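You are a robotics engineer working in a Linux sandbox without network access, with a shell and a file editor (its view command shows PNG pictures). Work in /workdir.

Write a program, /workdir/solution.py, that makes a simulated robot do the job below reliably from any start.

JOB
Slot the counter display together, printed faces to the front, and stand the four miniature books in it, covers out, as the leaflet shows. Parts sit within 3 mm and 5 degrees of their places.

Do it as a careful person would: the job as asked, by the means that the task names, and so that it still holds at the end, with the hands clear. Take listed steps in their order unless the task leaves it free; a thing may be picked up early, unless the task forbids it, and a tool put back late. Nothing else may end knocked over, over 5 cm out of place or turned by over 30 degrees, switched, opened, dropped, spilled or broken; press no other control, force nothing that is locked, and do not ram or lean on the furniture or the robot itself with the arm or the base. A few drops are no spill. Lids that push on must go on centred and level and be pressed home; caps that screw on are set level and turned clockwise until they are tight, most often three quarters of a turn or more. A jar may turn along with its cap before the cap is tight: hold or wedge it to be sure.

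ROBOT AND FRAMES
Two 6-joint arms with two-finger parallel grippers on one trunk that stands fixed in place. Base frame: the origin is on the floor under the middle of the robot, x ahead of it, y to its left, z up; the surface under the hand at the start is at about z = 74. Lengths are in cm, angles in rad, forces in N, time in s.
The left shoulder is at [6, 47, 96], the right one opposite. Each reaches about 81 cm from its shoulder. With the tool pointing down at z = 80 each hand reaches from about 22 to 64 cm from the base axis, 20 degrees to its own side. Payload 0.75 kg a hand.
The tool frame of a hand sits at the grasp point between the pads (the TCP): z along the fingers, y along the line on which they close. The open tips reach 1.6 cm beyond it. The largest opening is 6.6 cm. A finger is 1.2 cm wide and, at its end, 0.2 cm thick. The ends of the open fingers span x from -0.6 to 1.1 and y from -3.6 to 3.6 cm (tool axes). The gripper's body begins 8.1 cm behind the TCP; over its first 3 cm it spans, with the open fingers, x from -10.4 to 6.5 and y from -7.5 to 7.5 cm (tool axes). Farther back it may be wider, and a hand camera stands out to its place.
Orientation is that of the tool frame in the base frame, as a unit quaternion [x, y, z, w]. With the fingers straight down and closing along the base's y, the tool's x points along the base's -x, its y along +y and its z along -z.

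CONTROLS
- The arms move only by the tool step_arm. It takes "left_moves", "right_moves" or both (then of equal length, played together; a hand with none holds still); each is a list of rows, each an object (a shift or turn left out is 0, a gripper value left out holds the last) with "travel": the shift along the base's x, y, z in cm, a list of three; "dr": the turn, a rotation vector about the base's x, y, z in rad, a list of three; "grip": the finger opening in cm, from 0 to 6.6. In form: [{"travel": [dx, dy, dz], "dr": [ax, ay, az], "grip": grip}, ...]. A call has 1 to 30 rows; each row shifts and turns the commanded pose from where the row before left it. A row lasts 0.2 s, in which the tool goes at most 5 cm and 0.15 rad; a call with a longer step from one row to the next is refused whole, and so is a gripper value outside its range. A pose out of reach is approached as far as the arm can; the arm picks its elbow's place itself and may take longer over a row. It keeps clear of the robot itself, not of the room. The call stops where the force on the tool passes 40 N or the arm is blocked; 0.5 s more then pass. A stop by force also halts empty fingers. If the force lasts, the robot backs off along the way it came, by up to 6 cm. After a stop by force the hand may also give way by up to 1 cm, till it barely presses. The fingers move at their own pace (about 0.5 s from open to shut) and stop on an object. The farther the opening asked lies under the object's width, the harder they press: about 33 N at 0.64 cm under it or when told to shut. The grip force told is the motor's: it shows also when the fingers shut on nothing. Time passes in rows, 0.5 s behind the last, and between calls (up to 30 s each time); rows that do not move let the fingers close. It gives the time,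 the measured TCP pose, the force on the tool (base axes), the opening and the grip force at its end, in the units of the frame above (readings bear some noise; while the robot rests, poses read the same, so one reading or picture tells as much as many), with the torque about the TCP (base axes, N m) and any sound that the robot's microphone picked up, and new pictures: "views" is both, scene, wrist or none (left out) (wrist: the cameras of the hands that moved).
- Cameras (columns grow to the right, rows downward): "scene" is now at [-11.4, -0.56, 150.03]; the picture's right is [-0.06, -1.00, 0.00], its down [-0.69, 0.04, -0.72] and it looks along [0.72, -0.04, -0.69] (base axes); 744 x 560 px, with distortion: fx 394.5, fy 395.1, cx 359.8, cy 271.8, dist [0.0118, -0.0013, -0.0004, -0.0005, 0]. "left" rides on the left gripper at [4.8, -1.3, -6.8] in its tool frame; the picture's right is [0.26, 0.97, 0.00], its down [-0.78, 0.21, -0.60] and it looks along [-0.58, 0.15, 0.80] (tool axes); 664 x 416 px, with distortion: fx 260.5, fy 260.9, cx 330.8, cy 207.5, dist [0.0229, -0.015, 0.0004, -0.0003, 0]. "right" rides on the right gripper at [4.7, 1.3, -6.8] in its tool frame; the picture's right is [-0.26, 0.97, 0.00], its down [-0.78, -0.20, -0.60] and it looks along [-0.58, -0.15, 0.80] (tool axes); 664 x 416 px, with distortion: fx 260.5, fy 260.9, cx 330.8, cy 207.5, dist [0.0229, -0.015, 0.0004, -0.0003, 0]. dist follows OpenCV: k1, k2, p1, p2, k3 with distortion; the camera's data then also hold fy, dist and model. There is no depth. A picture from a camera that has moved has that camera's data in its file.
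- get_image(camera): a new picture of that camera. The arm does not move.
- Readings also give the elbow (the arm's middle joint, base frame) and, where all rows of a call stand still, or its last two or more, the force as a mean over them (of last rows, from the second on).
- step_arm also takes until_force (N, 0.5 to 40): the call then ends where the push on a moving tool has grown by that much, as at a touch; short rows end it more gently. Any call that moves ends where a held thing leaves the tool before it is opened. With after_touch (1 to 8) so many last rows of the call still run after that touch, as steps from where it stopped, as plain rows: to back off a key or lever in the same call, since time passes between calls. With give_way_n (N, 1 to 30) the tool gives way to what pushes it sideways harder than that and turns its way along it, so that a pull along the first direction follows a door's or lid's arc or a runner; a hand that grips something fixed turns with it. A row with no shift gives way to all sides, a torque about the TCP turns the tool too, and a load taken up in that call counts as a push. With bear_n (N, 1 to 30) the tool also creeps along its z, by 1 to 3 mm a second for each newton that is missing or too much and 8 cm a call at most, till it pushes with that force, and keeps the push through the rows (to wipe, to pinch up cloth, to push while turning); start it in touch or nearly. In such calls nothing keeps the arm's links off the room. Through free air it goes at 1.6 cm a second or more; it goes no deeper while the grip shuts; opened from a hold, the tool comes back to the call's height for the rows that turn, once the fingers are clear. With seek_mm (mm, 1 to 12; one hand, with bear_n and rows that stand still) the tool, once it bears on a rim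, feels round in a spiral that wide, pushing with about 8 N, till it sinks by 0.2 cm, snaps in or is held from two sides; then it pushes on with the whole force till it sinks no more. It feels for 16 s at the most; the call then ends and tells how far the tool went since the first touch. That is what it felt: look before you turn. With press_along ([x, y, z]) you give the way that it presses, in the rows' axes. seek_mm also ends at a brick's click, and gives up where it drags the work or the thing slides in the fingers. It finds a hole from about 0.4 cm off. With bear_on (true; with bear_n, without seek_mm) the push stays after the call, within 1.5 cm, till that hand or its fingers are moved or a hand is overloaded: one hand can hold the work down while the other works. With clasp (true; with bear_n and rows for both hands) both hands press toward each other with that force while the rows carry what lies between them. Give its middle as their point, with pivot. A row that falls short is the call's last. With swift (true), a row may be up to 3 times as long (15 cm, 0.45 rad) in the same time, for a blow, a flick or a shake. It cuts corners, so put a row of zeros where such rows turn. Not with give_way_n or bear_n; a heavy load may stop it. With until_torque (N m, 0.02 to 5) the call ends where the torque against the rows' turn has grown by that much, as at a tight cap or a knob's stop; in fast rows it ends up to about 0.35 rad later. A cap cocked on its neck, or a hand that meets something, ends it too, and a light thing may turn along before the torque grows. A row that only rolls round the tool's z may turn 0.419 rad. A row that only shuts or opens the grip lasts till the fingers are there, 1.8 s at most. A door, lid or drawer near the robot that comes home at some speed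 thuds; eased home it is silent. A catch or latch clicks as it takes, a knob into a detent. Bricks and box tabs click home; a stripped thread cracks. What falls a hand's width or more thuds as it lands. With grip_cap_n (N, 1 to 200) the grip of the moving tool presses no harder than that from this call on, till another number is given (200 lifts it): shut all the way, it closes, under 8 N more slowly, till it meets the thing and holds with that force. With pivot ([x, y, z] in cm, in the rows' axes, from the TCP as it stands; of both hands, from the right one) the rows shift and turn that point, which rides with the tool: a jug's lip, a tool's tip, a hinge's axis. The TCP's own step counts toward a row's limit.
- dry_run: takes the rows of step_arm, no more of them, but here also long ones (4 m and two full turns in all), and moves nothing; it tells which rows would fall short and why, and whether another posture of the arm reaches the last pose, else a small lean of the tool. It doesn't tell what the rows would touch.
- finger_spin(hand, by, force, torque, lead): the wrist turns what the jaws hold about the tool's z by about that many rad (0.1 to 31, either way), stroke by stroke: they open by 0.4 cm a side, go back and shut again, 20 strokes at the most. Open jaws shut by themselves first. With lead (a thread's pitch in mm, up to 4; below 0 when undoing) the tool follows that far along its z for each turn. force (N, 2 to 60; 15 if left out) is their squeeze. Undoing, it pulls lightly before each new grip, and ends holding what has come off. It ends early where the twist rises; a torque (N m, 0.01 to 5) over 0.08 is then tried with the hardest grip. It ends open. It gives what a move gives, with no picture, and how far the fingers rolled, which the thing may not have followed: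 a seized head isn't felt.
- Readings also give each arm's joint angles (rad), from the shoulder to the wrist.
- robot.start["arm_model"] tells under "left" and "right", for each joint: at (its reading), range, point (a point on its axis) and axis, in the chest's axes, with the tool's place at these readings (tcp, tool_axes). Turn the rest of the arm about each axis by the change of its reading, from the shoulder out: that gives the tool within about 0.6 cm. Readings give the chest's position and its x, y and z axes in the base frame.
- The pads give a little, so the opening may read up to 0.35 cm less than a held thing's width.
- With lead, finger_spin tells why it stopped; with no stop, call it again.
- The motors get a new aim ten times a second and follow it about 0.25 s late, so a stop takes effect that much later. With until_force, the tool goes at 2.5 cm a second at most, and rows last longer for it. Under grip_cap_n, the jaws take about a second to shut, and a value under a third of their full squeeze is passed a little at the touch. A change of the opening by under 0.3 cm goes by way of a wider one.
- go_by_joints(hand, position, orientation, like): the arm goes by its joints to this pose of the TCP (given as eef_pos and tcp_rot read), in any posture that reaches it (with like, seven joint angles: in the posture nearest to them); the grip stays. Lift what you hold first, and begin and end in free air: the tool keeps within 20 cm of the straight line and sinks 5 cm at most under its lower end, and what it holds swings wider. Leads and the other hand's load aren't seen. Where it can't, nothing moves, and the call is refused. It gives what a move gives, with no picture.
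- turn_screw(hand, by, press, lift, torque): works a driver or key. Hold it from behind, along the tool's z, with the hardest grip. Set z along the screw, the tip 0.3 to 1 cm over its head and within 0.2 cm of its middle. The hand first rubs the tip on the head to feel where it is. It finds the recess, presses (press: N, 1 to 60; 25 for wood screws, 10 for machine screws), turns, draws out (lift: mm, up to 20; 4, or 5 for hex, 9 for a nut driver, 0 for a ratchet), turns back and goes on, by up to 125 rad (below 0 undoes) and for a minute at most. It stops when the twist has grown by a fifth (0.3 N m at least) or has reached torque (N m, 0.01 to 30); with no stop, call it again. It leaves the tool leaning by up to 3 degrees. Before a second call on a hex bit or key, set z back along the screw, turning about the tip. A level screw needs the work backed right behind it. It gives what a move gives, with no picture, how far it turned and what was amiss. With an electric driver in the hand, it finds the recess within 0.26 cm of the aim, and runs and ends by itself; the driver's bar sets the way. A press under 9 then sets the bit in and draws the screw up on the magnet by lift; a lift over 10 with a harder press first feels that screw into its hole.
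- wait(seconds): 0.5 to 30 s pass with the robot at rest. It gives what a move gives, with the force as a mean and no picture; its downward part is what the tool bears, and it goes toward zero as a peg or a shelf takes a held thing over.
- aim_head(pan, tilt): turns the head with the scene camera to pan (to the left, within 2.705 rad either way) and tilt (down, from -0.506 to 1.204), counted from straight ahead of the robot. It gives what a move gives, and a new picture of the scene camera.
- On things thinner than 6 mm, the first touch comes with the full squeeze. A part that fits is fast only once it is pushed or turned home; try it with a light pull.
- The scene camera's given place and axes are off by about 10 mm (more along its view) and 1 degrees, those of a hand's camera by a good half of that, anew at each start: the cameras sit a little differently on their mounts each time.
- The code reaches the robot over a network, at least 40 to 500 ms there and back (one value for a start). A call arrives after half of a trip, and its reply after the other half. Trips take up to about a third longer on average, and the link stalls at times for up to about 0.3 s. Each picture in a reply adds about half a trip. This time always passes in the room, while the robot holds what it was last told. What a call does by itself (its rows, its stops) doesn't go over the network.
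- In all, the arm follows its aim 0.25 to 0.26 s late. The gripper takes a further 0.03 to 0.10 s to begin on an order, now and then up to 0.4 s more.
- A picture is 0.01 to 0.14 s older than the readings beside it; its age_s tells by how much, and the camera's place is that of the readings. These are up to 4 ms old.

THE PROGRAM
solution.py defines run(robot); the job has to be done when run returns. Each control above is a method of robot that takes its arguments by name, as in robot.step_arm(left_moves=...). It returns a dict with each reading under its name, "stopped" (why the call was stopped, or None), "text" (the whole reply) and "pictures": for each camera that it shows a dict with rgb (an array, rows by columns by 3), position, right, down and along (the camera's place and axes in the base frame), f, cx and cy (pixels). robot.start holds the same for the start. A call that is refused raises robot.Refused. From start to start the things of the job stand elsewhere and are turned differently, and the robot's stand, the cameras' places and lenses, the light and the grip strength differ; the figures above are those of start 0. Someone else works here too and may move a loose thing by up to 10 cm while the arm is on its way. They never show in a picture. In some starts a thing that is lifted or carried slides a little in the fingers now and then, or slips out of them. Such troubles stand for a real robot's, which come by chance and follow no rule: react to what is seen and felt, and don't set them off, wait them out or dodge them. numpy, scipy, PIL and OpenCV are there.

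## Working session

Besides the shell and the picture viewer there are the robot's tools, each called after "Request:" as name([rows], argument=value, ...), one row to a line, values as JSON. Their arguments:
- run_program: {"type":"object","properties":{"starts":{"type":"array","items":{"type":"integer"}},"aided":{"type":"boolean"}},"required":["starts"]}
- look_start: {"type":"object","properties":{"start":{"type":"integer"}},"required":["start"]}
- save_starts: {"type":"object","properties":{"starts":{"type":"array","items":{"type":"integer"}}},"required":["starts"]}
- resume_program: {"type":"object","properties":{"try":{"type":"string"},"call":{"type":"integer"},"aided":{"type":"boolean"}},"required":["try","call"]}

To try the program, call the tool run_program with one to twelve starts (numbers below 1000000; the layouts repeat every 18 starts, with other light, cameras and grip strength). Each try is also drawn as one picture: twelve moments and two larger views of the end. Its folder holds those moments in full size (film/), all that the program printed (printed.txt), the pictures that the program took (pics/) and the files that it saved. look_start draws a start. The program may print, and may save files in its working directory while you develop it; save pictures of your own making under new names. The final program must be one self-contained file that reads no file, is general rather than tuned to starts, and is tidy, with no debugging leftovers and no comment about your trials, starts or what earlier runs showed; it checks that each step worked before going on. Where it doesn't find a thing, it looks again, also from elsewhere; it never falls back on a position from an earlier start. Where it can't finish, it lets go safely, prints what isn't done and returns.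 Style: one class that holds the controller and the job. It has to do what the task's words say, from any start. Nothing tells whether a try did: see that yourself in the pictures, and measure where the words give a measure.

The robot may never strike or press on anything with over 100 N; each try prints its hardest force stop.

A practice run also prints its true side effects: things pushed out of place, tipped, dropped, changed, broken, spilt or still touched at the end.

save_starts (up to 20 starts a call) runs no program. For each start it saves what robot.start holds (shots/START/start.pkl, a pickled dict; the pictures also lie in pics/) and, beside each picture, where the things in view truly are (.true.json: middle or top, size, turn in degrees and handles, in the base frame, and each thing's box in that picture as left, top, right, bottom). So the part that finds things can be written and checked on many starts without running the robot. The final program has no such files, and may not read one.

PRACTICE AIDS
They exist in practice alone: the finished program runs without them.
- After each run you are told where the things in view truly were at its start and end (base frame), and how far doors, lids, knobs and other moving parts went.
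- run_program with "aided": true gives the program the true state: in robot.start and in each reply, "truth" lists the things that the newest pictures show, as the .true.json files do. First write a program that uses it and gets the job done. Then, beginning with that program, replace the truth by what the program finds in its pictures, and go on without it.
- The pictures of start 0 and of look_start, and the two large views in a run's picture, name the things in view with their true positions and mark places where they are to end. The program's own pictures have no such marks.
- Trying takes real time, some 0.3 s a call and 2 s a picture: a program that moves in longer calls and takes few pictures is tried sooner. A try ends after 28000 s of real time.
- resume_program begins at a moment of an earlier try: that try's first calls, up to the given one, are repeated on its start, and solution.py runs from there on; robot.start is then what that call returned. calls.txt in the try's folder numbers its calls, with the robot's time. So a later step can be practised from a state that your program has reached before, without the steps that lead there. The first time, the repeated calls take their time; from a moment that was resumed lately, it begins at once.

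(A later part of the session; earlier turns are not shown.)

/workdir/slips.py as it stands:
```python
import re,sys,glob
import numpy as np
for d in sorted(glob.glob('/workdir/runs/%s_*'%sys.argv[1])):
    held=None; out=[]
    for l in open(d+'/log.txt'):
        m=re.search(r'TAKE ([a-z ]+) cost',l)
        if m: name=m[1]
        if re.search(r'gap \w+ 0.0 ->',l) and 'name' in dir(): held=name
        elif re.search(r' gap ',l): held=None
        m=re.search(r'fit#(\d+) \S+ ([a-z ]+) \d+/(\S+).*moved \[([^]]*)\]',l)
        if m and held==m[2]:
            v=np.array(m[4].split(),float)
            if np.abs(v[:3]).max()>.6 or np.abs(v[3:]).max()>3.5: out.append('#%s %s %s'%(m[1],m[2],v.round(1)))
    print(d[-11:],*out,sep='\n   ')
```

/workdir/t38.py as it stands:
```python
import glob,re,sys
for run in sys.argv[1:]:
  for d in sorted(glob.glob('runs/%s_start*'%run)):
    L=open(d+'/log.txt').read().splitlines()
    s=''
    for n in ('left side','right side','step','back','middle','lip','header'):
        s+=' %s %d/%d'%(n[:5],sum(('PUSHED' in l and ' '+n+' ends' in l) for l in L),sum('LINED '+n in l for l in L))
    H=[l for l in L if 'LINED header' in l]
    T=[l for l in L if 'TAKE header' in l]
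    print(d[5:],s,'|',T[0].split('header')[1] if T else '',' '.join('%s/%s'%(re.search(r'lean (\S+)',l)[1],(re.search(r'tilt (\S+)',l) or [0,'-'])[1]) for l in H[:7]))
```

Request:
run_program(starts=[100,101,102,103,104,105,106,107,108,109,110,111], aided=true)

```text
start 100: the program ran to its end; ended at 224 s after 89 calls; force stops 0; side effects: none; picture: runs/028_start100/film.png
truly, at the start (base frame, cm): display plinth middle [46.4, 3.2, 75.0], turned -139.0 degrees; side panel middle [57.0, 32.1, 82.5], turned -84.0 degrees; side panel middle [57.8, 25.2, 82.5], turned -84.0 degrees; front lip middle [38.2, -25.5, 76.6], turned -83.0 degrees; middle panel middle [57.8, -23.2, 79.2], turned -83.0 degrees; back panel middle [63.6, -22.5, 83.3], turned -83.0 degrees; card step middle [45.1, -29.9, 77.8], turned -81.0 degrees; header sign middle [51.6, -23.9, 78.8], turned -83.0 degrees; red miniature book middle [47.5, 23.1, 78.9], turned -174.0 degrees; green miniature book middle [41.5, 33.4, 78.9], turned 72.0 degrees; yellow miniature book middle [47.3, 34.3, 78.9], turned -161.0 degrees; blue miniature book middle [41.0, 22.4, 78.9], turned -174.0 degrees; cross panel holder middle [51.1, -24.0, 75.0], turned -83.0 degrees; side panel holder middle [51.4, 28.3, 75.1], turned -84.0 degrees
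truly, at the end (base frame, cm): display plinth middle [41.0, -1.2, 75.0], turned -149.0 degrees; side panel middle [57.0, 32.1, 82.5], turned -84.0 degrees; side panel middle [56.0, 3.1, 74.1], turned 134.0 degrees; front lip middle [38.2, -25.5, 76.6], turned -83.0 degrees; middle panel middle [57.8, -23.2, 79.2], turned -83.0 degrees; back panel middle [63.6, -22.5, 83.3], turned -83.0 degrees; card step middle [45.1, -29.9, 77.8], turned -81.0 degrees; header sign middle [51.6, -23.9, 78.8], turned -83.0 degrees; red miniature book middle [47.5, 23.1, 78.9], turned -174.0 degrees; green miniature book middle [41.5, 33.4, 78.9], turned 72.0 degrees; yellow miniature book middle [47.3, 34.3, 78.9], turned -161.0 degrees; blue miniature book middle [41.0, 22.4, 78.9], turned -174.0 degrees; side panel holder middle [51.4, 28.3, 75.1], turned -84.0 degrees; cross panel holder middle [51.1, -24.0, 75.0], turned -83.0 degrees
Trouble: the left arm was stopped: stopped in row 14 (left hand): the held thing left the tool; the commanded pose is now the measured one
Trouble: the left side is not to be seen
Trouble: there is no way to grasp the left side
Trouble: there is no way to grasp the left side
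Trouble: there is no way to grasp the left side
Trouble: there is no way to grasp the left side
Trouble: there is no way to grasp the left side
Not in place: left side, right side, step, back, middle, lip, header, red, green, yellow, blue

start 101: the program ran to its end; ended at 948 s after 501 calls; force stops 0; side effects: none; picture: runs/028_start101/film.png
truly, at the start (base frame, cm): display plinth middle [46.5, -1.7, 75.0], turned -157.0 degrees; side panel middle [59.0, 27.8, 82.5], turned -86.0 degrees; side panel middle [59.4, 20.8, 82.5], turned -86.0 degrees; front lip middle [41.2, -27.4, 76.6], turned -103.0 degrees; middle panel middle [60.5, -31.7, 79.2], turned -103.0 degrees; back panel middle [66.1, -33.0, 83.3], turned -103.0 degrees; card step middle [47.5, -28.8, 77.8], turned -103.0 degrees; header sign middle [54.3, -30.4, 78.8], turned -103.0 degrees; red miniature book middle [49.0, 19.3, 78.9], turned -176.0 degrees; green miniature book middle [41.9, 28.2, 78.9], turned -176.0 degrees; yellow miniature book middle [48.4, 28.6, 78.9], turned -176.0 degrees; blue miniature book middle [42.5, 18.8, 78.9], turned -176.0 degrees; cross panel holder middle [53.8, -30.2, 75.0], turned -103.0 degrees; side panel holder middle [53.2, 24.3, 75.1], turned -86.0 degrees
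truly, at the end (base frame, cm): display plinth middle [41.1, -5.8, 75.0], turned -149.0 degrees; side panel middle [34.7, -9.6, 82.3], turned -149.0 degrees; side panel middle [47.6, -1.9, 82.3], turned -149.0 degrees; front lip middle [38.8, -1.8, 77.8], turned -149.0 degrees; middle panel middle [40.7, -5.1, 80.4], turned -149.0 degrees; back panel middle [43.0, -9.1, 84.5], turned -149.0 degrees; card step middle [41.9, -7.1, 79.0], turned 31.0 degrees; header sign middle [43.0, -9.1, 95.0], turned -149.0 degrees; red miniature book middle [45.0, -5.1, 86.1], turned 121.0 degrees; green miniature book middle [38.8, -8.9, 86.1], turned 121.0 degrees; yellow miniature book middle [42.8, -1.6, 80.1], turned 121.0 degrees; blue miniature book middle [36.7, -5.3, 80.1], turned 121.0 degrees; cross panel holder middle [53.8, -30.2, 75.0], turned -103.0 degrees; side panel holder middle [53.2, 24.3, 75.1], turned -86.0 degrees
The display is assembled and the books are in it.

start 102: the program ran to its end; ended at 1044 s after 497 calls; force stops 0; side effects: none; picture: runs/028_start102/film.png
truly, at the start (base frame, cm): display plinth middle [47.3, 0.0, 75.0], turned 40.0 degrees; side panel middle [53.9, 31.8, 82.5], turned -88.0 degrees; side panel middle [54.2, 24.8, 82.5], turned -88.0 degrees; front lip middle [34.5, -30.6, 76.6], turned -75.0 degrees; middle panel middle [53.6, -25.6, 79.2], turned -75.0 degrees; back panel middle [59.2, -24.1, 83.3], turned -75.0 degrees; card step middle [40.2, -27.5, 77.8], turned 98.0 degrees; header sign middle [47.5, -27.2, 78.8], turned -75.0 degrees; red miniature book middle [43.7, 23.6, 78.9], turned -178.0 degrees; green miniature book middle [35.3, 30.6, 78.9], turned -159.0 degrees; yellow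 miniature book middle [43.4, 33.0, 78.9], turned -178.0 degrees; blue miniature book middle [37.2, 23.3, 78.9], turned -178.0 degrees; cross panel holder middle [47.0, -27.3, 75.0], turned -75.0 degrees; side panel holder middle [48.1, 28.4, 75.1], turned -88.0 degrees
truly, at the end (base frame, cm): display plinth middle [36.3, -5.4, 75.0], turned -152.0 degrees; side panel middle [29.7, -8.8, 82.3], turned -152.0 degrees; side panel middle [43.0, -1.8, 82.3], turned -152.0 degrees; front lip middle [34.2, -1.2, 77.8], turned -152.0 degrees; middle panel middle [36.0, -4.7, 80.4], turned -152.0 degrees; back panel middle [38.1, -8.7, 84.5], turned -152.0 degrees; card step middle [37.0, -6.7, 79.0], turned -152.0 degrees; header sign middle [38.1, -8.7, 95.0], turned -152.0 degrees; red miniature book middle [40.4, -5.1, 86.1], turned 118.0 degrees; green miniature book middle [33.8, -8.3, 86.1], turned 118.0 degrees; yellow miniature book middle [38.2, -1.3, 80.1], turned 118.0 degrees; blue miniature book middle [31.9, -4.6, 80.1], turned 118.0 degrees; side panel holder middle [48.1, 28.4, 75.1], turned -88.0 degrees; cross panel holder middle [46.8, -27.4, 75.0], turned -75.0 degrees
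The display is assembled and the books are in it.

start 103: the program ran to its end; ended at 1317 s after 595 calls; force stops 0; side effects: none; picture: runs/028_start103/film.png
truly, at the start (base frame, cm): display plinth middle [42.6, 9.1, 75.0], turned -7.0 degrees; side panel middle [52.3, 34.9, 82.5], turned -84.0 degrees; side panel middle [52.9, 27.9, 82.5], turned -84.0 degrees; front lip middle [33.6, -20.2, 76.6], turned -91.0 degrees; middle panel middle [53.4, -20.4, 79.2], turned -91.0 degrees; back panel middle [59.2, -20.5, 83.3], turned -91.0 degrees; card step middle [36.1, -6.1, 77.0], turned 2.0 degrees; header sign middle [47.1, -20.3, 78.8], turned -91.0 degrees; red miniature book middle [42.6, 26.1, 78.9], turned -174.0 degrees; green miniature book middle [35.2, 34.8, 78.9], turned -174.0 degrees; yellow miniature book middle [41.6, 35.4, 78.9], turned -174.0 degrees; blue miniature book middle [36.1, 25.4, 78.9], turned -174.0 degrees; side panel holder middle [46.6, 31.2, 75.1], turned -84.0 degrees; counter display leaflet middle [76.9, 19.8, 87.3], turned -81.0 degrees; cross panel holder middle [46.6, -20.3, 75.0], turned -91.0 degrees
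truly, at the end (base frame, cm): display plinth middle [37.2, 3.9, 75.0], turned -142.0 degrees; side panel middle [31.3, -0.8, 82.3], turned -142.0 degrees; side panel middle [43.2, 8.4, 82.3], turned -142.0 degrees; front lip middle [34.4, 7.4, 77.8], turned -142.0 degrees; middle panel middle [36.7, 4.4, 80.4], turned -142.0 degrees; back panel middle [39.6, 0.8, 84.5], turned -142.0 degrees; card step middle [38.3, 2.5, 79.0], turned -142.0 degrees; header sign middle [39.5, 0.9, 95.0], turned -142.0 degrees; red miniature book middle [41.1, 4.8, 86.1], turned 129.0 degrees; green miniature book middle [35.4, 0.3, 86.1], turned 128.0 degrees; yellow miniature book middle [38.4, 8.2, 80.1], turned 128.0 degrees; blue miniature book middle [32.7, 3.8, 80.1], turned 128.0 degrees; side panel holder middle [46.6, 31.2, 75.1], turned -84.0 degrees; cross panel holder middle [46.6, -20.3, 75.0], turned -91.0 degrees
Trouble: the left hand cannot reach
The display is assembled and the books are in it.

start 104: the program ran to its end; ended at 980 s after 591 calls; force stops 0; side effects: none; picture: runs/028_start104/film.png
truly, at the start (base frame, cm): display plinth middle [54.1, 4.6, 75.0], turned -179.0 degrees; side panel middle [57.6, 31.8, 82.5], turned -83.0 degrees; side panel middle [58.5, 24.9, 82.5], turned -83.0 degrees; front lip middle [39.6, -17.4, 76.6], turned -103.0 degrees; middle panel middle [58.9, -21.7, 79.2], turned -103.0 degrees; back panel middle [64.5, -23.0, 83.3], turned -103.0 degrees; card step middle [45.4, -22.0, 77.8], turned -77.0 degrees; header sign middle [52.7, -20.3, 78.8], turned -103.0 degrees; red miniature book middle [48.2, 22.7, 78.9], turned -173.0 degrees; green miniature book middle [40.5, 31.2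, 78.9], turned -173.0 degrees; yellow miniature book middle [47.0, 32.0, 78.9], turned -173.0 degrees; blue miniature book middle [41.7, 21.8, 78.9], turned -173.0 degrees; cross panel holder middle [52.2, -20.2, 75.0], turned -103.0 degrees; side panel holder middle [52.1, 27.9, 75.1], turned -83.0 degrees
truly, at the end (base frame, cm): display plinth middle [36.4, 0.8, 74.9], turned -157.0 degrees; side panel middle [57.6, 31.8, 82.5], turned -83.0 degrees; side panel middle [58.5, 24.9, 82.5], turned -83.0 degrees; front lip middle [39.6, -17.4, 76.6], turned -103.0 degrees; middle panel middle [58.9, -21.7, 79.2], turned -103.0 degrees; back panel middle [64.5, -23.0, 83.3], turned -103.0 degrees; card step middle [45.4, -22.0, 77.8], turned -77.0 degrees; header sign middle [52.7, -20.3, 78.8], turned -103.0 degrees; red miniature book middle [48.2, 22.7, 78.9], turned -173.0 degrees; green miniature book middle [40.5, 31.2, 78.9], turned -173.0 degrees; yellow miniature book middle [47.0, 32.0, 78.9], turned -173.0 degrees; blue miniature book middle [41.7, 21.8, 78.9], turned -173.0 degrees; side panel holder middle [52.1, 27.9, 75.1], turned -83.0 degrees; cross panel holder middle [52.2, -20.2, 75.0], turned -103.0 degrees
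Trouble: the left arm was stopped: stopped in row 25 (left hand): the held thing left the tool; the commanded pose is now the measured one
Trouble: the plinth is not where it was
Trouble: the plinth does not come to its place
Trouble: the plinth does not come to its place
Trouble: the plinth does not come to its place
Trouble: the plinth does not come to its place
Trouble: the plinth does not come to its place
Not in place: left side, right side, step, back, middle, lip, header, red, green, yellow, blue

start 105: the program ran to its end; ended at 1106 s after 546 calls; force stops 0; side effects: none; picture: runs/028_start105/film.png
truly, at the start (base frame, cm): display plinth middle [37.5, -5.6, 75.0], turned 93.0 degrees; side panel middle [51.8, 26.8, 82.5], turned -94.0 degrees; side panel middle [51.4, 19.8, 82.5], turned -94.0 degrees; front lip middle [34.3, -30.2, 76.6], turned -94.0 degrees; middle panel middle [54.1, -31.4, 79.2], turned -94.0 degrees; back panel middle [59.9, -31.8, 83.3], turned -94.0 degrees; card step middle [40.8, -30.6, 77.8], turned -94.0 degrees; header sign middle [47.8, -31.0, 78.8], turned -94.0 degrees; red miniature book middle [39.5, 17.8, 78.9], turned 124.0 degrees; green miniature book middle [35.0, 28.6, 78.9], turned 176.0 degrees; yellow miniature book middle [41.5, 29.0, 78.9], turned 176.0 degrees; blue miniature book middle [34.4, 20.1, 78.9], turned 176.0 degrees; cross panel holder middle [47.3, -31.0, 75.0], turned -94.0 degrees; side panel holder middle [45.6, 24.1, 75.1], turned -94.0 degrees
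truly, at the end (base frame, cm): display plinth middle [35.2, -6.8, 75.0], turned -150.0 degrees; side panel middle [28.7, -10.6, 82.3], turned -150.0 degrees; side panel middle [41.7, -3.1, 82.3], turned -150.0 degrees; front lip middle [32.9, -2.8, 77.8], turned -150.0 degrees; middle panel middle [34.8, -6.1, 80.4], turned -150.0 degrees; back panel middle [37.1, -10.1, 84.5], turned -150.0 degrees; card step middle [36.0, -8.2, 79.0], turned 30.0 degrees; header sign middle [37.0, -10.1, 95.0], turned -150.0 degrees; red miniature book middle [39.0, -6.3, 86.1], turned 120.0 degrees; green miniature book middle [32.9, -10.1, 86.1], turned 121.0 degrees; yellow miniature book middle [37.1, -2.7, 80.1], turned 120.0 degrees; blue miniature book middle [30.7, -6.3, 80.1], turned 119.0 degrees; cross panel holder middle [47.3, -31.0, 75.0], turned -94.0 degrees; side panel holder middle [45.6, 24.1, 75.1], turned -94.0 degrees
The display is assembled and the books are in it.

start 106: the program ran to its end; ended at 1043 s after 532 calls; force stops 0; side effects: none; picture: runs/028_start106/film.png
truly, at the start (base frame, cm): display plinth middle [53.8, -1.2, 75.0], turned -63.0 degrees; side panel middle [50.7, 25.9, 82.5], turned -92.0 degrees; side panel middle [50.5, 18.9, 82.5], turned -92.0 degrees; front lip middle [34.3, -27.0, 76.6], turned -87.0 degrees; middle panel middle [54.1, -26.0, 79.2], turned -87.0 degrees; back panel middle [59.9, -25.7, 83.3], turned -87.0 degrees; card step middle [34.9, 0.5, 77.0], turned 100.0 degrees; header sign middle [47.8, -26.3, 78.8], turned -87.0 degrees; red miniature book middle [40.0, 18.4, 78.9], turned 178.0 degrees; green miniature book middle [33.8, 28.0, 78.9], turned 178.0 degrees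; yellow miniature book middle [39.5, 26.7, 78.9], turned -5.0 degrees; blue miniature book middle [33.5, 18.6, 78.9], turned 178.0 degrees; cross panel holder middle [47.3, -26.3, 75.0], turned -87.0 degrees; side panel holder middle [44.6, 22.9, 75.1], turned -92.0 degrees
truly, at the end (base frame, cm): display plinth middle [36.3, -3.4, 75.0], turned -149.0 degrees; side panel middle [29.8, -7.2, 82.3], turned -149.0 degrees; side panel middle [42.7, 0.4, 82.3], turned -149.0 degrees; front lip middle [34.0, 0.5, 77.8], turned -149.0 degrees; middle panel middle [35.9, -2.7, 80.4], turned -149.0 degrees; back panel middle [38.2, -6.7, 84.5], turned -149.0 degrees; card step middle [37.0, -4.8, 79.0], turned -148.0 degrees; header sign middle [38.1, -6.7, 95.0], turned -149.0 degrees; red miniature book middle [40.1, -2.9, 86.1], turned 122.0 degrees; green miniature book middle [34.0, -6.6, 86.1], turned 121.0 degrees; yellow miniature book middle [38.0, 0.7, 80.1], turned 121.0 degrees; blue miniature book middle [31.7, -3.0, 80.1], turned 121.0 degrees; cross panel holder middle [47.3, -26.3, 75.0], turned -87.0 degrees; side panel holder middle [44.6, 22.9, 75.1], turned -92.0 degrees
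The display is assembled and the books are in it.

start 107: the program ran to its end; ended at 1042 s after 435 calls; force stops 0; side effects: none; picture: runs/028_start107/film.png
truly, at the start (base frame, cm): display plinth middle [52.5, -5.1, 75.0], turned -63.0 degrees; side panel middle [52.6, 27.8, 82.5], turned -84.0 degrees; side panel middle [53.2, 20.9, 82.5], turned -84.0 degrees; front lip middle [35.0, -32.8, 76.6], turned -85.0 degrees; middle panel middle [54.8, -31.2, 79.2], turned -85.0 degrees; back panel middle [60.5, -30.7, 83.3], turned -85.0 degrees; card step middle [29.3, -29.7, 77.0], turned 87.0 degrees; header sign middle [48.5, -31.7, 78.8], turned -85.0 degrees; red miniature book middle [42.9, 19.0, 78.9], turned -174.0 degrees; green miniature book middle [33.8, 28.8, 78.9], turned -114.0 degrees; yellow miniature book middle [42.0, 28.4, 78.9], turned -174.0 degrees; blue miniature book middle [36.4, 18.4, 78.9], turned -174.0 degrees; cross panel holder middle [48.0, -31.7, 75.0], turned -85.0 degrees; side panel holder middle [46.9, 24.1, 75.1], turned -84.0 degrees
truly, at the end (base frame, cm): display plinth middle [36.1, -5.5, 75.0], turned -147.0 degrees; side panel middle [29.7, -9.5, 82.3], turned -147.0 degrees; side panel middle [42.4, -1.4, 82.3], turned -147.0 degrees; front lip middle [33.6, -1.5, 77.8], turned -147.0 degrees; middle panel middle [35.6, -4.7, 80.4], turned -148.0 degrees; back panel middle [38.1, -8.7, 84.5], turned -147.0 degrees; card step middle [36.9, -6.7, 79.0], turned -147.0 degrees; header sign middle [38.1, -8.6, 95.0], turned -148.0 degrees; red miniature book middle [39.9, -4.8, 86.1], turned 124.0 degrees; green miniature book middle [33.9, -8.6, 86.1], turned 124.0 degrees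; yellow miniature book middle [37.8, -1.3, 80.1], turned 123.0 degrees; blue miniature book middle [31.6, -5.1, 80.1], turned 123.0 degrees; cross panel holder middle [48.0, -31.7, 75.0], turned -85.0 degrees; side panel holder middle [46.9, 24.1, 75.1], turned -84.0 degrees
The display is assembled and the books are in it.

start 108: the program ran to its end; ended at 1028 s after 452 calls; force stops 0; side effects: none; picture: runs/028_start108/film.png
truly, at the start (base frame, cm): display plinth middle [55.6, 0.5, 75.0], turned 172.0 degrees; side panel middle [54.1, 24.6, 82.5], turned -95.0 degrees; side panel middle [53.4, 17.7, 82.5], turned -95.0 degrees; front lip middle [35.5, -30.0, 76.6], turned -87.0 degrees; middle panel middle [55.2, -28.8, 79.2], turned -87.0 degrees; back panel middle [61.0, -28.5, 83.3], turned -87.0 degrees; card step middle [35.7, -1.2, 77.0], turned -29.0 degrees; header sign middle [49.0, -29.2, 78.8], turned -87.0 degrees; red miniature book middle [42.9, 17.8, 78.9], turned 175.0 degrees; green miniature book middle [38.9, 27.4, 78.9], turned -19.0 degrees; yellow miniature book middle [43.8, 27.2, 78.9], turned 175.0 degrees; blue miniature book middle [36.4, 18.5, 78.9], turned 175.0 degrees; cross panel holder middle [48.5, -29.3, 75.0], turned -87.0 degrees; side panel holder middle [47.8, 22.1, 75.1], turned -95.0 degrees
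truly, at the end (base frame, cm): display plinth middle [36.5, -5.5, 75.0], turned -147.0 degrees; side panel middle [30.2, -9.6, 82.3], turned -147.0 degrees; side panel middle [42.8, -1.4, 82.3], turned -147.0 degrees; front lip middle [34.0, -1.7, 77.8], turned -147.0 degrees; middle panel middle [36.1, -4.8, 80.4], turned -147.0 degrees; back panel middle [38.6, -8.7, 84.5], turned -147.0 degrees; card step middle [37.3, -6.8, 79.0], turned 33.0 degrees; header sign middle [38.6, -8.8, 95.0], turned -146.0 degrees; red miniature book middle [40.3, -4.8, 86.1], turned 124.0 degrees; green miniature book middle [34.4, -8.7, 86.1], turned 123.0 degrees; yellow miniature book middle [38.1, -1.2, 80.1], turned 124.0 degrees; blue miniature book middle [32.1, -5.3, 80.1], turned 123.0 degrees; cross panel holder middle [48.4, -29.3, 75.0], turned -87.0 degrees; side panel holder middle [47.8, 22.1, 75.1], turned -95.0 degrees
The display is assembled and the books are in it.

start 109: the program ran to its end; ended at 945 s after 470 calls; force stops 0; side effects: none; picture: runs/028_start109/film.png
truly, at the start (base frame, cm): display plinth middle [56.9, 3.0, 75.0], turned 85.0 degrees; side panel middle [57.2, 30.4, 82.5], turned -96.0 degrees; side panel middle [56.5, 23.4, 82.5], turned -96.0 degrees; front lip middle [39.5, -21.4, 76.6], turned -90.0 degrees; middle panel middle [59.3, -21.3, 79.2], turned -90.0 degrees; back panel middle [65.1, -21.2, 83.3], turned -90.0 degrees; card step middle [46.0, -21.4, 77.8], turned -90.0 degrees; header sign middle [53.0, -21.3, 78.8], turned -90.0 degrees; red miniature book middle [46.0, 23.7, 78.9], turned 174.0 degrees; green miniature book middle [40.5, 33.7, 78.9], turned 174.0 degrees; yellow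 miniature book middle [46.9, 33.0, 78.9], turned 174.0 degrees; blue miniature book middle [39.5, 24.4, 78.9], turned 174.0 degrees; cross panel holder middle [52.5, -21.3, 75.0], turned -90.0 degrees; side panel holder middle [50.9, 27.9, 75.1], turned -96.0 degrees
truly, at the end (base frame, cm): display plinth middle [39.4, 1.3, 75.0], turned -148.0 degrees; side panel middle [33.1, -2.7, 82.3], turned -148.0 degrees; side panel middle [45.8, 5.3, 82.3], turned -148.0 degrees; front lip middle [37.0, 5.2, 77.8], turned -148.0 degrees; middle panel middle [39.0, 2.0, 80.4], turned -148.0 degrees; back panel middle [41.4, -2.0, 84.5], turned -148.0 degrees; card step middle [40.3, -0.1, 79.0], turned 32.0 degrees; header sign middle [41.4, -2.0, 95.0], turned -148.0 degrees; red miniature book middle [43.2, 1.9, 86.1], turned 123.0 degrees; green miniature book middle [37.2, -1.9, 86.1], turned 122.0 degrees; yellow miniature book middle [41.0, 5.4, 80.1], turned 122.0 degrees; blue miniature book middle [35.0, 1.7, 80.1], turned 122.0 degrees; side panel holder middle [50.9, 27.9, 75.1], turned -96.0 degrees; cross panel holder middle [52.9, -21.3, 75.0], turned -90.0 degrees
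The display is assembled and the books are in it.

start 110: the program ran to its end; ended at 1180 s after 616 calls; force stops 0; side effects: none; picture: runs/028_start110/film.png
truly, at the start (base frame, cm): display plinth middle [55.7, 5.1, 75.0], turned 103.0 degrees; side panel middle [53.8, 32.5, 82.5], turned -91.0 degrees; side panel middle [53.8, 25.5, 82.5], turned -91.0 degrees; front lip middle [35.4, -25.9, 76.6], turned -95.0 degrees; middle panel middle [55.1, -27.7, 79.2], turned -95.0 degrees; back panel middle [60.9, -28.3, 83.3], turned -95.0 degrees; card step middle [38.1, -4.2, 77.0], turned 102.0 degrees; header sign middle [48.9, -27.2, 78.8], turned -95.0 degrees; red miniature book middle [42.1, 23.6, 78.9], turned -112.0 degrees; green miniature book middle [34.9, 33.3, 78.9], turned -111.0 degrees; yellow miniature book middle [42.5, 33.2, 78.9], turned -139.0 degrees; blue miniature book middle [36.7, 24.9, 78.9], turned 179.0 degrees; side panel holder middle [47.8, 29.4, 75.1], turned -91.0 degrees; cross panel holder middle [48.4, -27.1, 75.0], turned -95.0 degrees
truly, at the end (base frame, cm): display plinth middle [36.1, -3.5, 75.0], turned -153.0 degrees; side panel middle [29.4, -6.9, 82.3], turned -153.0 degrees; side panel middle [42.8, 0.0, 82.3], turned -153.0 degrees; front lip middle [34.0, 0.6, 77.8], turned -153.0 degrees; middle panel middle [35.7, -2.7, 80.4], turned -153.0 degrees; back panel middle [37.9, -6.8, 84.5], turned -153.0 degrees; card step middle [36.8, -4.9, 79.0], turned -153.0 degrees; header sign middle [37.8, -6.8, 95.0], turned -153.0 degrees; red miniature book middle [40.0, -3.0, 86.1], turned 117.0 degrees; green miniature book middle [33.6, -6.5, 86.1], turned 117.0 degrees;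 yellow miniature book middle [38.1, 0.5, 80.1], turned 118.0 degrees; blue miniature book middle [31.7, -2.8, 80.1], turned 118.0 degrees; side panel holder middle [47.8, 29.4, 75.1], turned -91.0 degrees; cross panel holder middle [48.4, -27.1, 75.0], turned -95.0 degrees
Trouble: the plinth does not come to its place
The display is assembled and the books are in it.

start 111: the program ran to its end; ended at 1123 s after 562 calls; force stops 0; side effects: none; picture: runs/028_start111/film.png
truly, at the start (base frame, cm): display plinth middle [48.7, -12.1, 75.0], turned -24.0 degrees; side panel middle [53.4, 17.2, 82.5], turned -93.0 degrees; side panel middle [53.0, 10.2, 82.5], turned -93.0 degrees; front lip middle [33.6, -45.3, 76.6], turned -77.0 degrees; middle panel middle [52.9, -41.0, 79.2], turned -77.0 degrees; back panel middle [58.5, -39.7, 83.3], turned -77.0 degrees; card step middle [31.8, -16.6, 77.0], turned -86.0 degrees; header sign middle [46.8, -42.4, 78.8], turned -77.0 degrees; red miniature book middle [43.7, 10.8, 78.9], turned -19.0 degrees; green miniature book middle [36.6, 19.8, 78.9], turned 177.0 degrees; yellow miniature book middle [43.1, 19.4, 78.9], turned 177.0 degrees; blue miniature book middle [36.0, 10.4, 78.9], turned 177.0 degrees; cross panel holder middle [46.3, -42.5, 75.0], turned -77.0 degrees; side panel holder middle [47.3, 14.5, 75.1], turned -93.0 degrees; counter display leaflet middle [77.2, -18.7, 87.3], turned -89.0 degrees
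truly, at the end (base frame, cm): display plinth middle [35.9, -8.4, 75.0], turned -147.0 degrees; side panel middle [29.7, -12.5, 82.3], turned -147.0 degrees; side panel middle [42.2, -4.2, 82.3], turned -147.0 degrees; front lip middle [33.4, -4.5, 77.8], turned -147.0 degrees; middle panel middle [35.5, -7.7, 80.4], turned -146.0 degrees; back panel middle [38.0, -11.5, 84.5], turned -146.0 degrees; card step middle [36.8, -9.6, 79.0], turned 33.0 degrees; header sign middle [38.0, -11.5, 95.0], turned -146.0 degrees; red miniature book middle [39.8, -7.6, 86.1], turned 124.0 degrees; green miniature book middle [33.8, -11.5, 86.1], turned 124.0 degrees; yellow miniature book middle [37.5, -4.1, 80.1], turned 124.0 degrees; blue miniature book middle [31.5, -8.1, 80.1], turned 124.0 degrees; cross panel holder middle [46.2, -42.5, 75.0], turned -77.0 degrees; side panel holder middle [47.3, 14.5, 75.1], turned -93.0 degrees
The display is assembled and the books are in it.
```

```bash
cd /workdir; cp -r src tmp/src_v7; ./sm 028; python3 t38.py 028; python3 slips.py 028
```

```text
== runs/028_start100

  Trouble: the left arm was stopped: stopped in row 14 (left hand): the held thing left the tool; the commanded pose is now the measured one 
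  at [assemble, fit_in, fit_in, fetch, travel, play, send] 
  Trouble: the left side is not to be seen 
  at [take_stock, take_stock, seek] 
  Trouble: there is no way to grasp the left side 
  at [assemble, fit_in, fit_in, fetch, take, take] 
  Trouble: there is no way to grasp the left side 
  at [assemble, fit_in, fit_in, fetch, take, take] 
  Trouble: there is no way to grasp the left side 
  at [assemble, fit_in, fit_in, fetch, take, take] 
  Trouble: there is no way to grasp the left side 
  at [assemble, fit_in, fit_in, fetch, take, take] 
  Trouble: there is no way to grasp the left side 
  at [assemble, fit_in, fit_in, fetch, take, take] 
  Not in place: left side, right side, step, back, middle, lip, header, red, green, yellow, blue 

== runs/028_start101
left side@126(.02) right side@193(.05) step@269(.07) back@377(.06) middle@457(.03) lip@536(.02) header@601(.09) red@675(.19) red@710(.14) yellow@776(.18) yellow@813(.03) green@870(.07) blue@925(.03) left side [. .08 .] right side [-.04 .06 .] step [-.02 .03 .] yaw -180 back [.07 .01 .] middle [-.02 -.01 .] lip [-.09 -.03 -.] header [.07 .01 .] red [-.1 -.09 -.] green [-.03 -.03 -.] yellow [-.02 -.05 -.] blue [-.09 -.02 -.] 
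  The display is assembled and the books are in it. 

== runs/028_start102
left side@143(.02) right side@212(.01) step@300(.17) step@359(.07) back@475(.03) middle@561(.00) lip@659(.04) header@728(.06) red@805(.11) yellow@871(.05) green@949(.13) blue@1020(.06) left side [-.03 .11 .] right side [-.1 .08 .] step [-.01 -.02 .] back [-.04 -.04 .] middle [-.06 .04 .] lip [-.12 -.11 -.] header [-.04 -.04 .] red [-.16 .16 -.] green [-.03 -.11 -.] yellow [0 -.06 -.] blue [-.09 -.1 -.] 
  The display is assembled and the books are in it. 

== runs/028_start103
put-step left side@187(.00) right side@255(.02) step@358(.14) back@516(.04) middle@648(.02) lip@751(.00) header@827(.02) 
  Trouble: the left hand cannot reach 
  at [assemble, fit_in, fit_in, lower, centre, push, push, stroke, stroke, path_for] put-red red@1005(.11) yellow@1075(.09) green@1164(.35) green@1220(.17) blue@1291(.15) left side [.15 0 .] right side [.07 -.04 .] step [0 .28 .] back [.02 .12 .] tilt 1 middle [.09 .1 .] lip [.05 .1 -.] header [.03 -.02 .] tilt 1 red [-.03 .19 -.] yaw 1 green [.03 .23 -.] yellow [.01 .02 -.] blue [.01 -.02 -.] 
  The display is assembled and the books are in it. 

== runs/028_start104

  Trouble: the left arm was stopped: stopped in row 25 (left hand): the held thing left the tool; the commanded pose is now the measured one 
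  at [assemble, set_plinth, set_plinth, drag, drag, play, send] 
  Trouble: the plinth is not where it was 
  at [assemble, set_plinth, set_plinth, drag, drag, expect] 
  Trouble: the plinth does not come to its place 
  at [assemble, set_plinth, set_plinth] 
  Trouble: the plinth does not come to its place 
  at [assemble, set_plinth, set_plinth] 
  Trouble: the plinth does not come to its place 
  at [assemble, set_plinth, set_plinth] 
  Trouble: the plinth does not come to its place 
  at [assemble, set_plinth, set_plinth] 
  Trouble: the plinth does not come to its place 
  at [assemble, set_plinth, set_plinth] 
  Not in place: left side, right side, step, back, middle, lip, header, red, green, yellow, blue 

== runs/028_start105
left side@132(.03) right side@191(.05) step@270(.15) back@395(.08) middle@482(.00) lip@561(.04) header@624(.06) yellow@720(.24) yellow@756(.02) green@828(.07) red@906(.10) blue@983(.24) blue@1039(.29) blue@1083(.12) left side [.05 -.02 .] right side [.04 -.03 .] step [.01 .11 .] yaw -180 back [. .01 .] middle [0 -.01 .] lip [-.01 -.03 -.] header [.09 -.04 .] red [.06 -.03 -.] green [.04 .21 -.] yaw 1 yellow [-.1 .07 -.] blue [.05 -.01 -.] yaw -1 
  The display is assembled and the books are in it. 

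== runs/028_start106
put-step left side@182(.00) right side@282(.01) step@367(.12) back@469(.05) middle@560(.00) lip@643(.01) header@712(.19) header@757(.10) red@825(.11) yellow@890(.04) green@946(.05) blue@1021(.16) left side [.04 -.06 .] right side [-.09 -.03 .] step [.12 .06 .] yaw 1 back [.07 .01 .] middle [-.02 -.01 .] lip [-.04 .05 -.] header [.16 -.04 .] red [.09 .03 -.] yaw 1 green [.02 .06 -.] yellow [.03 .03 -.] blue [.14 -.04 -.] 
  The display is assembled and the books are in it. 

== runs/028_start107
left side@144(.06) right side@231(.02) step@323(.03) back@408(.06) middle@499(.00) lip@591(.02) header@667(.08) red@782(.10) yellow@855(.14) green@937(.13) blue@1014(.05) left side [-.01 .02 .] right side [-.13 -.05 .] step [-.02 -.06 .] back [.07 -.03 .] middle [-.02 -.14 .] yaw -1 lip [-.08 -.14 -.] header [.01 -.11 .] yaw -1 red [.03 -.02 -.] yaw 1 green [-.07 -.1 -.] yaw 1 yellow [-.11 .07 -.] blue [-.04 -.12 -.] 
  The display is assembled and the books are in it. 

== runs/028_start108
put-step left side@178(.03) right side@252(.00) step@335(.04) back@439(.03) middle@528(.00) lip@614(.00) header@694(.04) red@780(.07) yellow@848(.10) green@921(.11) blue@1001(.06) left side [-.01 .02 .] right side [.01 -.02 .] step [.04 .03 .] yaw -180 back [-.02 .03 .] middle [-.05 0 .] lip [.03 .03 -.] header [.04 .11 .] yaw 1 red [.03 -.02 -.] yaw 1 green [-.1 .04 -.] yellow [-.08 -.06 -.] yaw 1 blue [-.02 .11 -.] 
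  The display is assembled and the books are in it. 

== runs/028_start109
left side@192(.01) right side@244(.00) step@321(.14) back@414(.07) middle@509(.05) lip@596(.00) header@658(.05) red@740(.07) yellow@800(.06) blue@858(.11) green@922(.04) left side [0 .05 .] right side [.05 .04 .] step [-.02 .16 .] yaw -180 back [.05 .06 .] middle [-.03 -.01 .] lip [-.03 0 -.] header [.05 .06 .] red [.06 0 -.] yaw 1 green [-.04 .05 -.] yellow [.07 .04 -.] blue [-.08 0 -.] 
  The display is assembled and the books are in it. 

== runs/028_start110
put-step 
  Trouble: the plinth does not come to its place 
  at [assemble, set_plinth, set_plinth] left side@326(.00) right side@377(.00) step@465(.11) back@557(.05) middle@635(.01) lip@717(.02) header@775(.02) yellow@881(.28) yellow@920(.05) green@995(.07) blue@1051(.04) red@1117(.18) red@1154(.14) left side [-.08 .06 .] right side [-.01 -.01 .] step [.01 .07 .] back [-.11 -.04 .] middle [-.01 -.09 .] lip [.01 -.03 -.] header [-.02 -.09 .] red [-.1 -.17 -.] green [-.01 .04 -.] yellow [. .01 -.] yaw 1 blue [. .05 -.] yaw 1 
  The display is assembled and the books are in it. 

== runs/028_start111
put-step left side@171(.05) right side@222(.07) step@320(.19) step@357(.24) step@403(.26) step@440(.08) back@540(.07) middle@626(.00) lip@709(.00) header@790(.05) yellow@872(.09) green@937(.15) blue@996(.07) put-red red@1098(.10) left side [-.09 .07 .] right side [.06 .07 .] step [-.1 0 .] yaw -180 back [-.07 -.06 .] yaw 1 middle [-.05 0 .] yaw 1 lip [-.03 -.05 -.] header [-.07 -.06 .] yaw 1 red [-.11 -.05 -.] yaw 1 green [-.15 -.04 -.] yaw 1 yellow [-.08 -.06 -.] yaw 1 blue [-.07 .02 -.] yaw 1 
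  The display is assembled and the books are in it. 

028_start100  left  0/0 right 0/0 step 0/0 back 0/0 middl 0/0 lip 0/0 heade 0/0 |  
028_start101  left  2/1 right 3/2 step 1/1 back 4/1 middl 5/1 lip 3/1 heade 3/1 |  cost 0.3 tilt 10 0.1/0
028_start102  left  2/1 right 3/2 step 6/2 back 5/2 middl 5/1 lip 3/1 heade 2/1 |  cost 0.0 tilt 0 -0.1/0
028_start103  left  2/1 right 2/1 step 3/1 back 7/4 middl 6/2 lip 3/1 heade 2/1 |  cost 0.7 tilt 20 0.1/0
028_start104  left  0/0 right 0/0 step 0/0 back 0/0 middl 0/0 lip 0/0 heade 0/0 |  
028_start105  left  2/1 right 2/1 step 2/1 back 5/2 middl 5/1 lip 3/1 heade 2/1 |  cost 0.0 tilt 0 -0.2/0
028_start106  left  2/1 right 5/4 step 1/1 back 4/1 middl 5/1 lip 3/1 heade 5/2 |  cost 0.3 tilt 10 0.1/1 -0.3/1
028_start107  left  2/1 right 3/2 step 1/1 back 4/1 middl 5/1 lip 3/1 heade 2/1 |  cost 0.2 tilt 0 0.5/0
028_start108  left  2/1 right 2/1 step 1/1 back 4/1 middl 5/1 lip 3/1 heade 2/1 |  cost 0.0 tilt 0 -0.1/0
028_start109  left  2/1 right 2/1 step 1/1 back 4/1 middl 5/1 lip 4/2 heade 2/1 |  cost 0.7 tilt 20 -0.1/1
028_start110  left  2/1 right 2/1 step 1/1 back 4/1 middl 5/1 lip 3/1 heade 2/1 |  cost 0.3 tilt 10 0.6/0
028_start111  left  2/1 right 2/1 step 7/4 back 5/2 middl 5/1 lip 3/1 heade 4/1 |  cost 0.0 tilt 0 0.0/1
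28_start100
28_start101
   #34 back [-0.8 -0.1 -0.3 -0.1  2.9  0.1]
   #57 lip [-0.1  0.1 -0.7 -1.1 -1.5  0. ]
28_start102
   #15 right side [ 0.8  0.1 -0.3  0.1 -4.3  0.4]
   #114 blue [ 0.1 -0.2 -0.7 -0.8 -0.6  0.3]
28_start103
   #88 red [ 0.  -0.8 -1.  -5.6 -0.4  0. ]
28_start104
28_start105
28_start106
28_start107
   #73 red [-0.  -0.2 -0.7 -1.9 -0.9  0.4]
28_start108
28_start109
28_start110
28_start111
```

```bash
cd /workdir; W=170 ./lg2 028_start100 'TAKE left' | head -30; W=170 ./lg2 028_start104 'DRAG' | head -70
```

```text
[26 70s] TAKE left side cost 1.2 tilt 30
[27 74s] reckon left [. 0 . 6. -2. .]
[29 74s] fit#5 left+scene left side 126/0.55 moved [-.38 -.02 0 -.52 -.02 .26] err [-.77 .38 .] .8 1.3s
[30 79s] stroke l miss [.13 -.02 .05] rot [-.5 -.2 -.]
[32 79s] fit#6 left+scene left side 126/0.54 moved [-.21 -.05 0 .39 -.01 -.05] err [-.96 .25 -.] .7 1.4s
[33 87s] THRUST l miss [-.14 .12 -.04] rot [-.1 .1 -.8]
[34 88s] gap left .0 -> .18
!! Trouble: the left arm was stopped: stopped in row 14 (left hand): the held thing left the tool; the commanded pose is now the measured one
!! at ['assemble', 'fit_in', 'fit_in', 'fetch', 'travel', 'play', 'send']
[39 98s] gap left 2.2 -> 2.21
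[40 100s] RECOVER
[41 104s] reckon left [26. 0 17. -18. -35. 8.]
[42 109s] reckon right [12. 0 16. 0 -24. -12.]
[45 109s] fit#7 scene+left+right cross holder 272/0.61 left side 202/0.05 moved [.02 .04 0 .01 -.01 -.03] err [.08 .28 -.01] -.0 2.6s
[45 109s] fit#8 scene+left+right left side 2/0.37 moved [. 0 . 0 . .] err [9.76 -28.28 8.4] -140.2 3.0s
[46 120s] reckon left [. 0 14. 4. -9. .]
[50 123s] fit#9 scene+left+right cross holder 346/0.62 moved [.03 -.04 0 .01 0 -.1] err [.04 .24 -.01] -.1 1.4s
[52 134s] reckon right [. 0 1. -4. -3. 3.]
[55 134s] fit#10 scene+left+right cross holder 246/0.66 moved [-.03 -.01 0 0 0 -.18] err [.02 .28 -.01] -.3 1.2s
[55 134s] fit#11 scene+left+right left side 5/1.00 moved [. 0 . 0 . .] err [9.43 -27.54 8.4] -128.6 2.0s
!! Trouble: the left side is not to be seen
!! at ['take_stock', 'take_stock', 'seek']
[56 144s] RECOVER
[61 149s] fit#12 scene+left+right cross holder 255/0.58 moved [-.03 .02 0 .01 0 .15] err [.04 .31 -.02] -.2 2.3s
[61 149s] cross holder [51.14 -23.69 73.98] -83 err [.04 .31 -.02] -.2 
[61 149s] lip [38.22 -25.33 74.78] -83 err [.01 .17 -.02] -.2 
[61 149s] header [51.7 -23.69 74.79] -83 err [.03 .2 -.01] .1 
[61 149s] middle [57.85 -22.96 74.78] -83 err [-.01 .25 -.02] -.4 
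[61 149s] back [63.87 -22.27 74.82] -83 err [-.09 .21 .01] -.5 
[61 149s] side holder [51.13 28.74 73.99] -83 err [-.27 .44 -.01] 1.0 
[10 12s] DRAG [54.22 4.79] -178 to [39. 3.06]
[11 42s] reckon left [. 0 6. 0 -7. .]
[13 42s] fit#2 left+scene plinth 395/0.77 moved [-.02 -.15 0 0 0 -.03] err [.14 .34 .01] .5 .4s
[14 45s] stroke l miss [.02 .21 -.16] rot [. -.1 -.1]
[16 45s] fit#3 left+scene plinth 353/0.72 moved [.03 .03 0 -.01 0 .18] err [.11 .3 .01] .7 1.0s
[17 49s] stroke l miss [-.07 .1 -.12] rot [-.2 -.3 .3]
[18 52s] stroke l miss [.13 -.07 .26] rot [.2 .1 .3]
[19 54s] stroke l miss [.01 .04 -.] rot [.2 .2 .5]
[20 58s] THRUST l miss [.01 .03 -.11] rot [-.1 -.2 .1]
[21 59s] gap left .0 -> 2.31
!! Trouble: the left arm was stopped: stopped in row 25 (left hand): the held thing left the tool; the commanded pose is now the measured one
!! at ['assemble', 'set_plinth', 'set_plinth', 'drag', 'drag', 'play', 'send']
[23 67s] RECOVER
[24 71s] reckon left [-5. 0 3. 0 . -18.]
[27 71s] fit#4 scene+left+right cross holder 277/0.74 plinth 249/0.27 moved [.03 .06 0 .01 0 -.22] err [.32 .04 -.] .6 2.0s
[27 71s] fit#5 scene+left+right plinth 361/0.83 moved [.08 .01 0 0 .02 .08] err [.04 .05 .1] .0 1.3s
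[27 71s] cross holder [52.52 -20.16 74.] -102 err [.32 .04 -.] .6 
[27 71s] lip [39.83 -17.39 74.8] -103 err [.24 .01 .] .4 
[27 71s] header [53.06 -20.37 74.8] -103 err [.32 -.06 .] .1 
[27 71s] middle [59.17 -21.71 74.75] -102 err [.24 .01 -.05] .5 
[27 71s] back [64.87 -23.09 74.81] -102 err [.13 -.01 .01] 1.2 
[27 71s] side holder [52.12 28.17 74.] -82 err [.02 .27 -.] .8 
[27 71s] left side [58.48 25.59 74.83] 7 err [.06 .21 .02] .0 
[27 71s] right side [57.64 32.46 74.8] 8 err [.1 .25 -.01] .6 
[27 71s] plinth [38.74 2.45 74.] -169 err [.04 .05 .1] .0 vote 2.43
[27 71s] step [45.67 -21.99 74.8] 103 err [.26 0 -.] 179.9 
[27 71s] red [48.26 22.88 74.81] -82 err [.06 .18 .01] .8 vote 2.87
[27 71s] green [40.6 31.37 74.8] -83 err [.1 .17 .] .2 vote .10
[27 71s] yellow [47.06 32.22 74.81] -83 err [.06 .22 .01] .4 vote 1.00
[27 71s] blue [41.83 22.02 74.8] -83 err [.13 .21 -.] .3 vote .26
[27 71s] DRAG [38.74 2.45] -169 to [39. 3.01]
[28 82s] reckon left [2. 0 9. 0 -2. 7.]
[30 82s] fit#6 left+scene plinth 394/0.75 moved [.03 -.14 0 0 0 .11] err [-.01 .18 .1] .1 .9s
[31 87s] stroke l miss [-.19 .13 -.13] rot [-.1 -.2 -.]
[33 87s] fit#7 left+scene plinth 344/0.77 moved [.05 .03 0 0 0 .09] err [-.05 .14 .1] .2 .9s
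[34 91s] stroke l miss [-.1 .07 .04] rot [.1 -.1 -.]
[35 94s] THRUST l miss [-.07 -.03 -.11] rot [.4 0 -.]
[36 95s] gap left .0 -> 2.3
[39 100s] gap left 2.7 -> 2.74
[42 102s] fit#8 left+scene plinth 317/0.13 moved [. 0 . 0 . .] err [2.4 2.11 -.4] 10.0 .6s
[42 102s] fit#9 left+scene plinth 335/0.23 moved [. 0 . 0 . .] err [2.4 2.11 -.4] 10.0 .9s
!! Trouble: the plinth is not where it was
!! at ['assemble', 'set_plinth', 'set_plinth', 'drag', 'drag', 'expect']
[43 106s] RECOVER
[47 111s] fit#10 scene+left+right cross holder 275/0.77 plinth 366/0.33 moved [-.07 -.01 0 0 . .09] err [.33 .11 -.01] .7 3.7s
[47 111s] cross holder [52.53 -20.09 73.99] -102 err [.33 .11 -.01] .7 
[47 111s] lip [39.85 -17.32 74.81] -102 err [.25 .08 .01] .5 
[47 111s] header [53.08 -20.3 74.8] -103 err [.35 .01 .] .3 
[47 111s] middle [59.2 -21.65 74.75] -102 err [.27 .07 -.05] .7 
[47 111s] back [65.08 -23. 74.82] -102 err [.23 .1 .01] 1.1 
[47 111s] side holder [52.04 28.21 73.99] -82 err [-.06 .31 -.01] 1.0 
[47 111s] left side [58.4 25.64 74.84] 7 err [-.02 .28 .03] .2 
[47 111s] right side [57.52 32.51 74.79] 8 err [-.02 .3 -.02] .8 
[47 111s] plinth [39.04 2.45 74.] -155 err [3.04 1.45 .1] .9 vote 3.52
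[47 111s] step [45.71 -21.93 74.79] 103 err [.31 .07 -.01] -180.0 
[47 111s] red [48.18 22.9 74.81] -82 err [-.02 .2 .01] 1.2 vote 3.83
[47 111s] green [40.52 31.37 74.8] -83 err [.02 .17 .] .3 vote .12
[47 111s] yellow [46.99 32.24 74.81] -82 err [-.01 .24 .01] .7 vote 1.33
[47 111s] blue [41.77 22.01 74.8] -82 err [.07 .21 -.] .6 vote .33
[47 111s] DRAG [39.04 2.45] -155 to [39. 3.06]
[50 119s] fit#11 left+scene plinth 386/0.18 moved [. 0 . 0 . .] err [3.04 1.45 .1] .9 .7s
[50 119s] fit#12 left+scene plinth 368/0.87 moved [3.31 -.3 .01 .03 .08 -.75] err [-.08 .32 .11] .2 .7s
[51 125s] stroke l miss [-.05 .05 .] rot [.3 -.3 -.2]
[53 125s] fit#13 left+scene plinth 336/0.81 moved [.03 .06 0 0 0 -.04] err [-.08 .26 .11] .2 1.3s
[54 130s] THRUST l miss [.01 -.08 .] rot [.3 .4 .1]
[55 131s] gap left .0 -> 2.28
[57 133s] gap left 2.7 -> 2.68
[60 135s] fit#14 left+scene plinth 388/0.75 moved [.14 .05 0 0 0 .39] err [-.09 .16 .11] .5 .8s
[60 135s] DRAG [35.81 1.16] -155 to [39. 3.06]
[63 139s] fit#15 left+scene plinth 408/0.73 moved [0 .04 0 0 0 .14] err [-.07 .12 .11] .7 1.1s
```

```bash
cd /workdir; ls runs/028_start104/ | head; ls runs/028_start104/film; W=170 ./lg2 028_start110 'DRAG' | grep -E 'DRAG|gap|!!|THRUST|wiggle' | head -50
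```

```text
calls.txt
film
film.png
fit_001.pkl
fit_002.pkl
fit_003.pkl
fit_004.pkl
fit_005.pkl
fit_006.pkl
fit_007.pkl
00_0s.png
01_339s.png
02_509s.png
03_634s.png
04_711s.png
05_778s.png
06_823s.png
07_865s.png
08_904s.png
09_934s.png
10_955s.png
11_980s.png
[28 76s] DRAG [55.69 5.25] 103 to [36. -3.65]
[36 92s] THRUST r miss [-.7 -.05 -.16] rot [-.6 -.7 .9]
[37 96s] wiggle .2
[38 99s] wiggle .35
[40 100s] gap right 2.7 -> 2.75
[43 102s] DRAG [55.98 5.54] 103 to [36. -3.65]
[52 118s] THRUST r miss [-.17 0 -.39] rot [0 -.2 -.]
[53 121s] wiggle .2
[54 124s] wiggle .35
[56 126s] gap right 2.7 -> 2.67
[59 128s] DRAG [56.01 5.65] 102 to [36. -3.65]
[67 142s] THRUST r miss [-.27 .03 -.31] rot [-.2 -.2 -.2]
[68 146s] wiggle .2
[69 149s] wiggle .35
[71 151s] gap right 2.7 -> 2.72
[74 152s] DRAG [56.11 5.85] 102 to [36. -3.65]
[81 164s] THRUST r miss [-.08 .04 -.31] rot [-.1 .2 -.2]
[82 167s] wiggle .2
[83 170s] wiggle .35
[85 172s] gap right 2.7 -> 2.72
[88 174s] DRAG [56.09 5.96] 101 to [36. -3.65]
[95 186s] THRUST r miss [-.3 -.1 -.35] rot [. .1 .2]
[96 189s] wiggle .2
[97 192s] wiggle .35
[99 194s] gap right 2.7 -> 2.7
[102 196s] DRAG [56.08 6.01] 99 to [36. -3.65]
[110 210s] THRUST r miss [-.36 .1 -.42] rot [-.7 -.7 -.5]
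[111 213s] wiggle .2
[112 216s] wiggle .35
[114 219s] gap right 2.7 -> 2.64
!! Trouble: the plinth does not come to its place
!! at ['assemble', 'set_plinth', 'set_plinth']
[122 228s] DRAG [56. 5.91] 99 to [36. -3.56]
[129 244s] THRUST r miss [-.08 .1 -.33] rot [-.4 .1 -.]
[130 247s] wiggle .2
[131 250s] wiggle .35
[132 251s] gap right .0 -> 2.29
[136 264s] gap right 2.7 -> 2.72
[147 285s] THRUST l miss [.06 .09 .15] rot [.5 -.1 -.4]
[148 286s] gap left .0 -> .19
[160 315s] THRUST l miss [.11 -.06 .55] rot [0 -.4 -.4]
[161 319s] wiggle .25 [. -.03 .53] [. -.1 .59]
[164 322s] THRUST l miss [-.03 .02 .18] rot [.1 -.2 -.2]
[168 325s] gap left 2.2 -> 2.19
[179 346s] THRUST l miss [-.02 .14 .03] rot [. .1 .1]
[180 347s] gap left .0 -> .18
[189 366s] THRUST l miss [.25 .12 .45] rot [.3 -.7 .3]
[190 370s] wiggle .25 [-.04 .01 .41] [-.04 0 .43]
[193 373s] THRUST l miss [. .01 .17] rot [0 -.4 -.3]
[197 375s] gap left 2.2 -> 2.17
```

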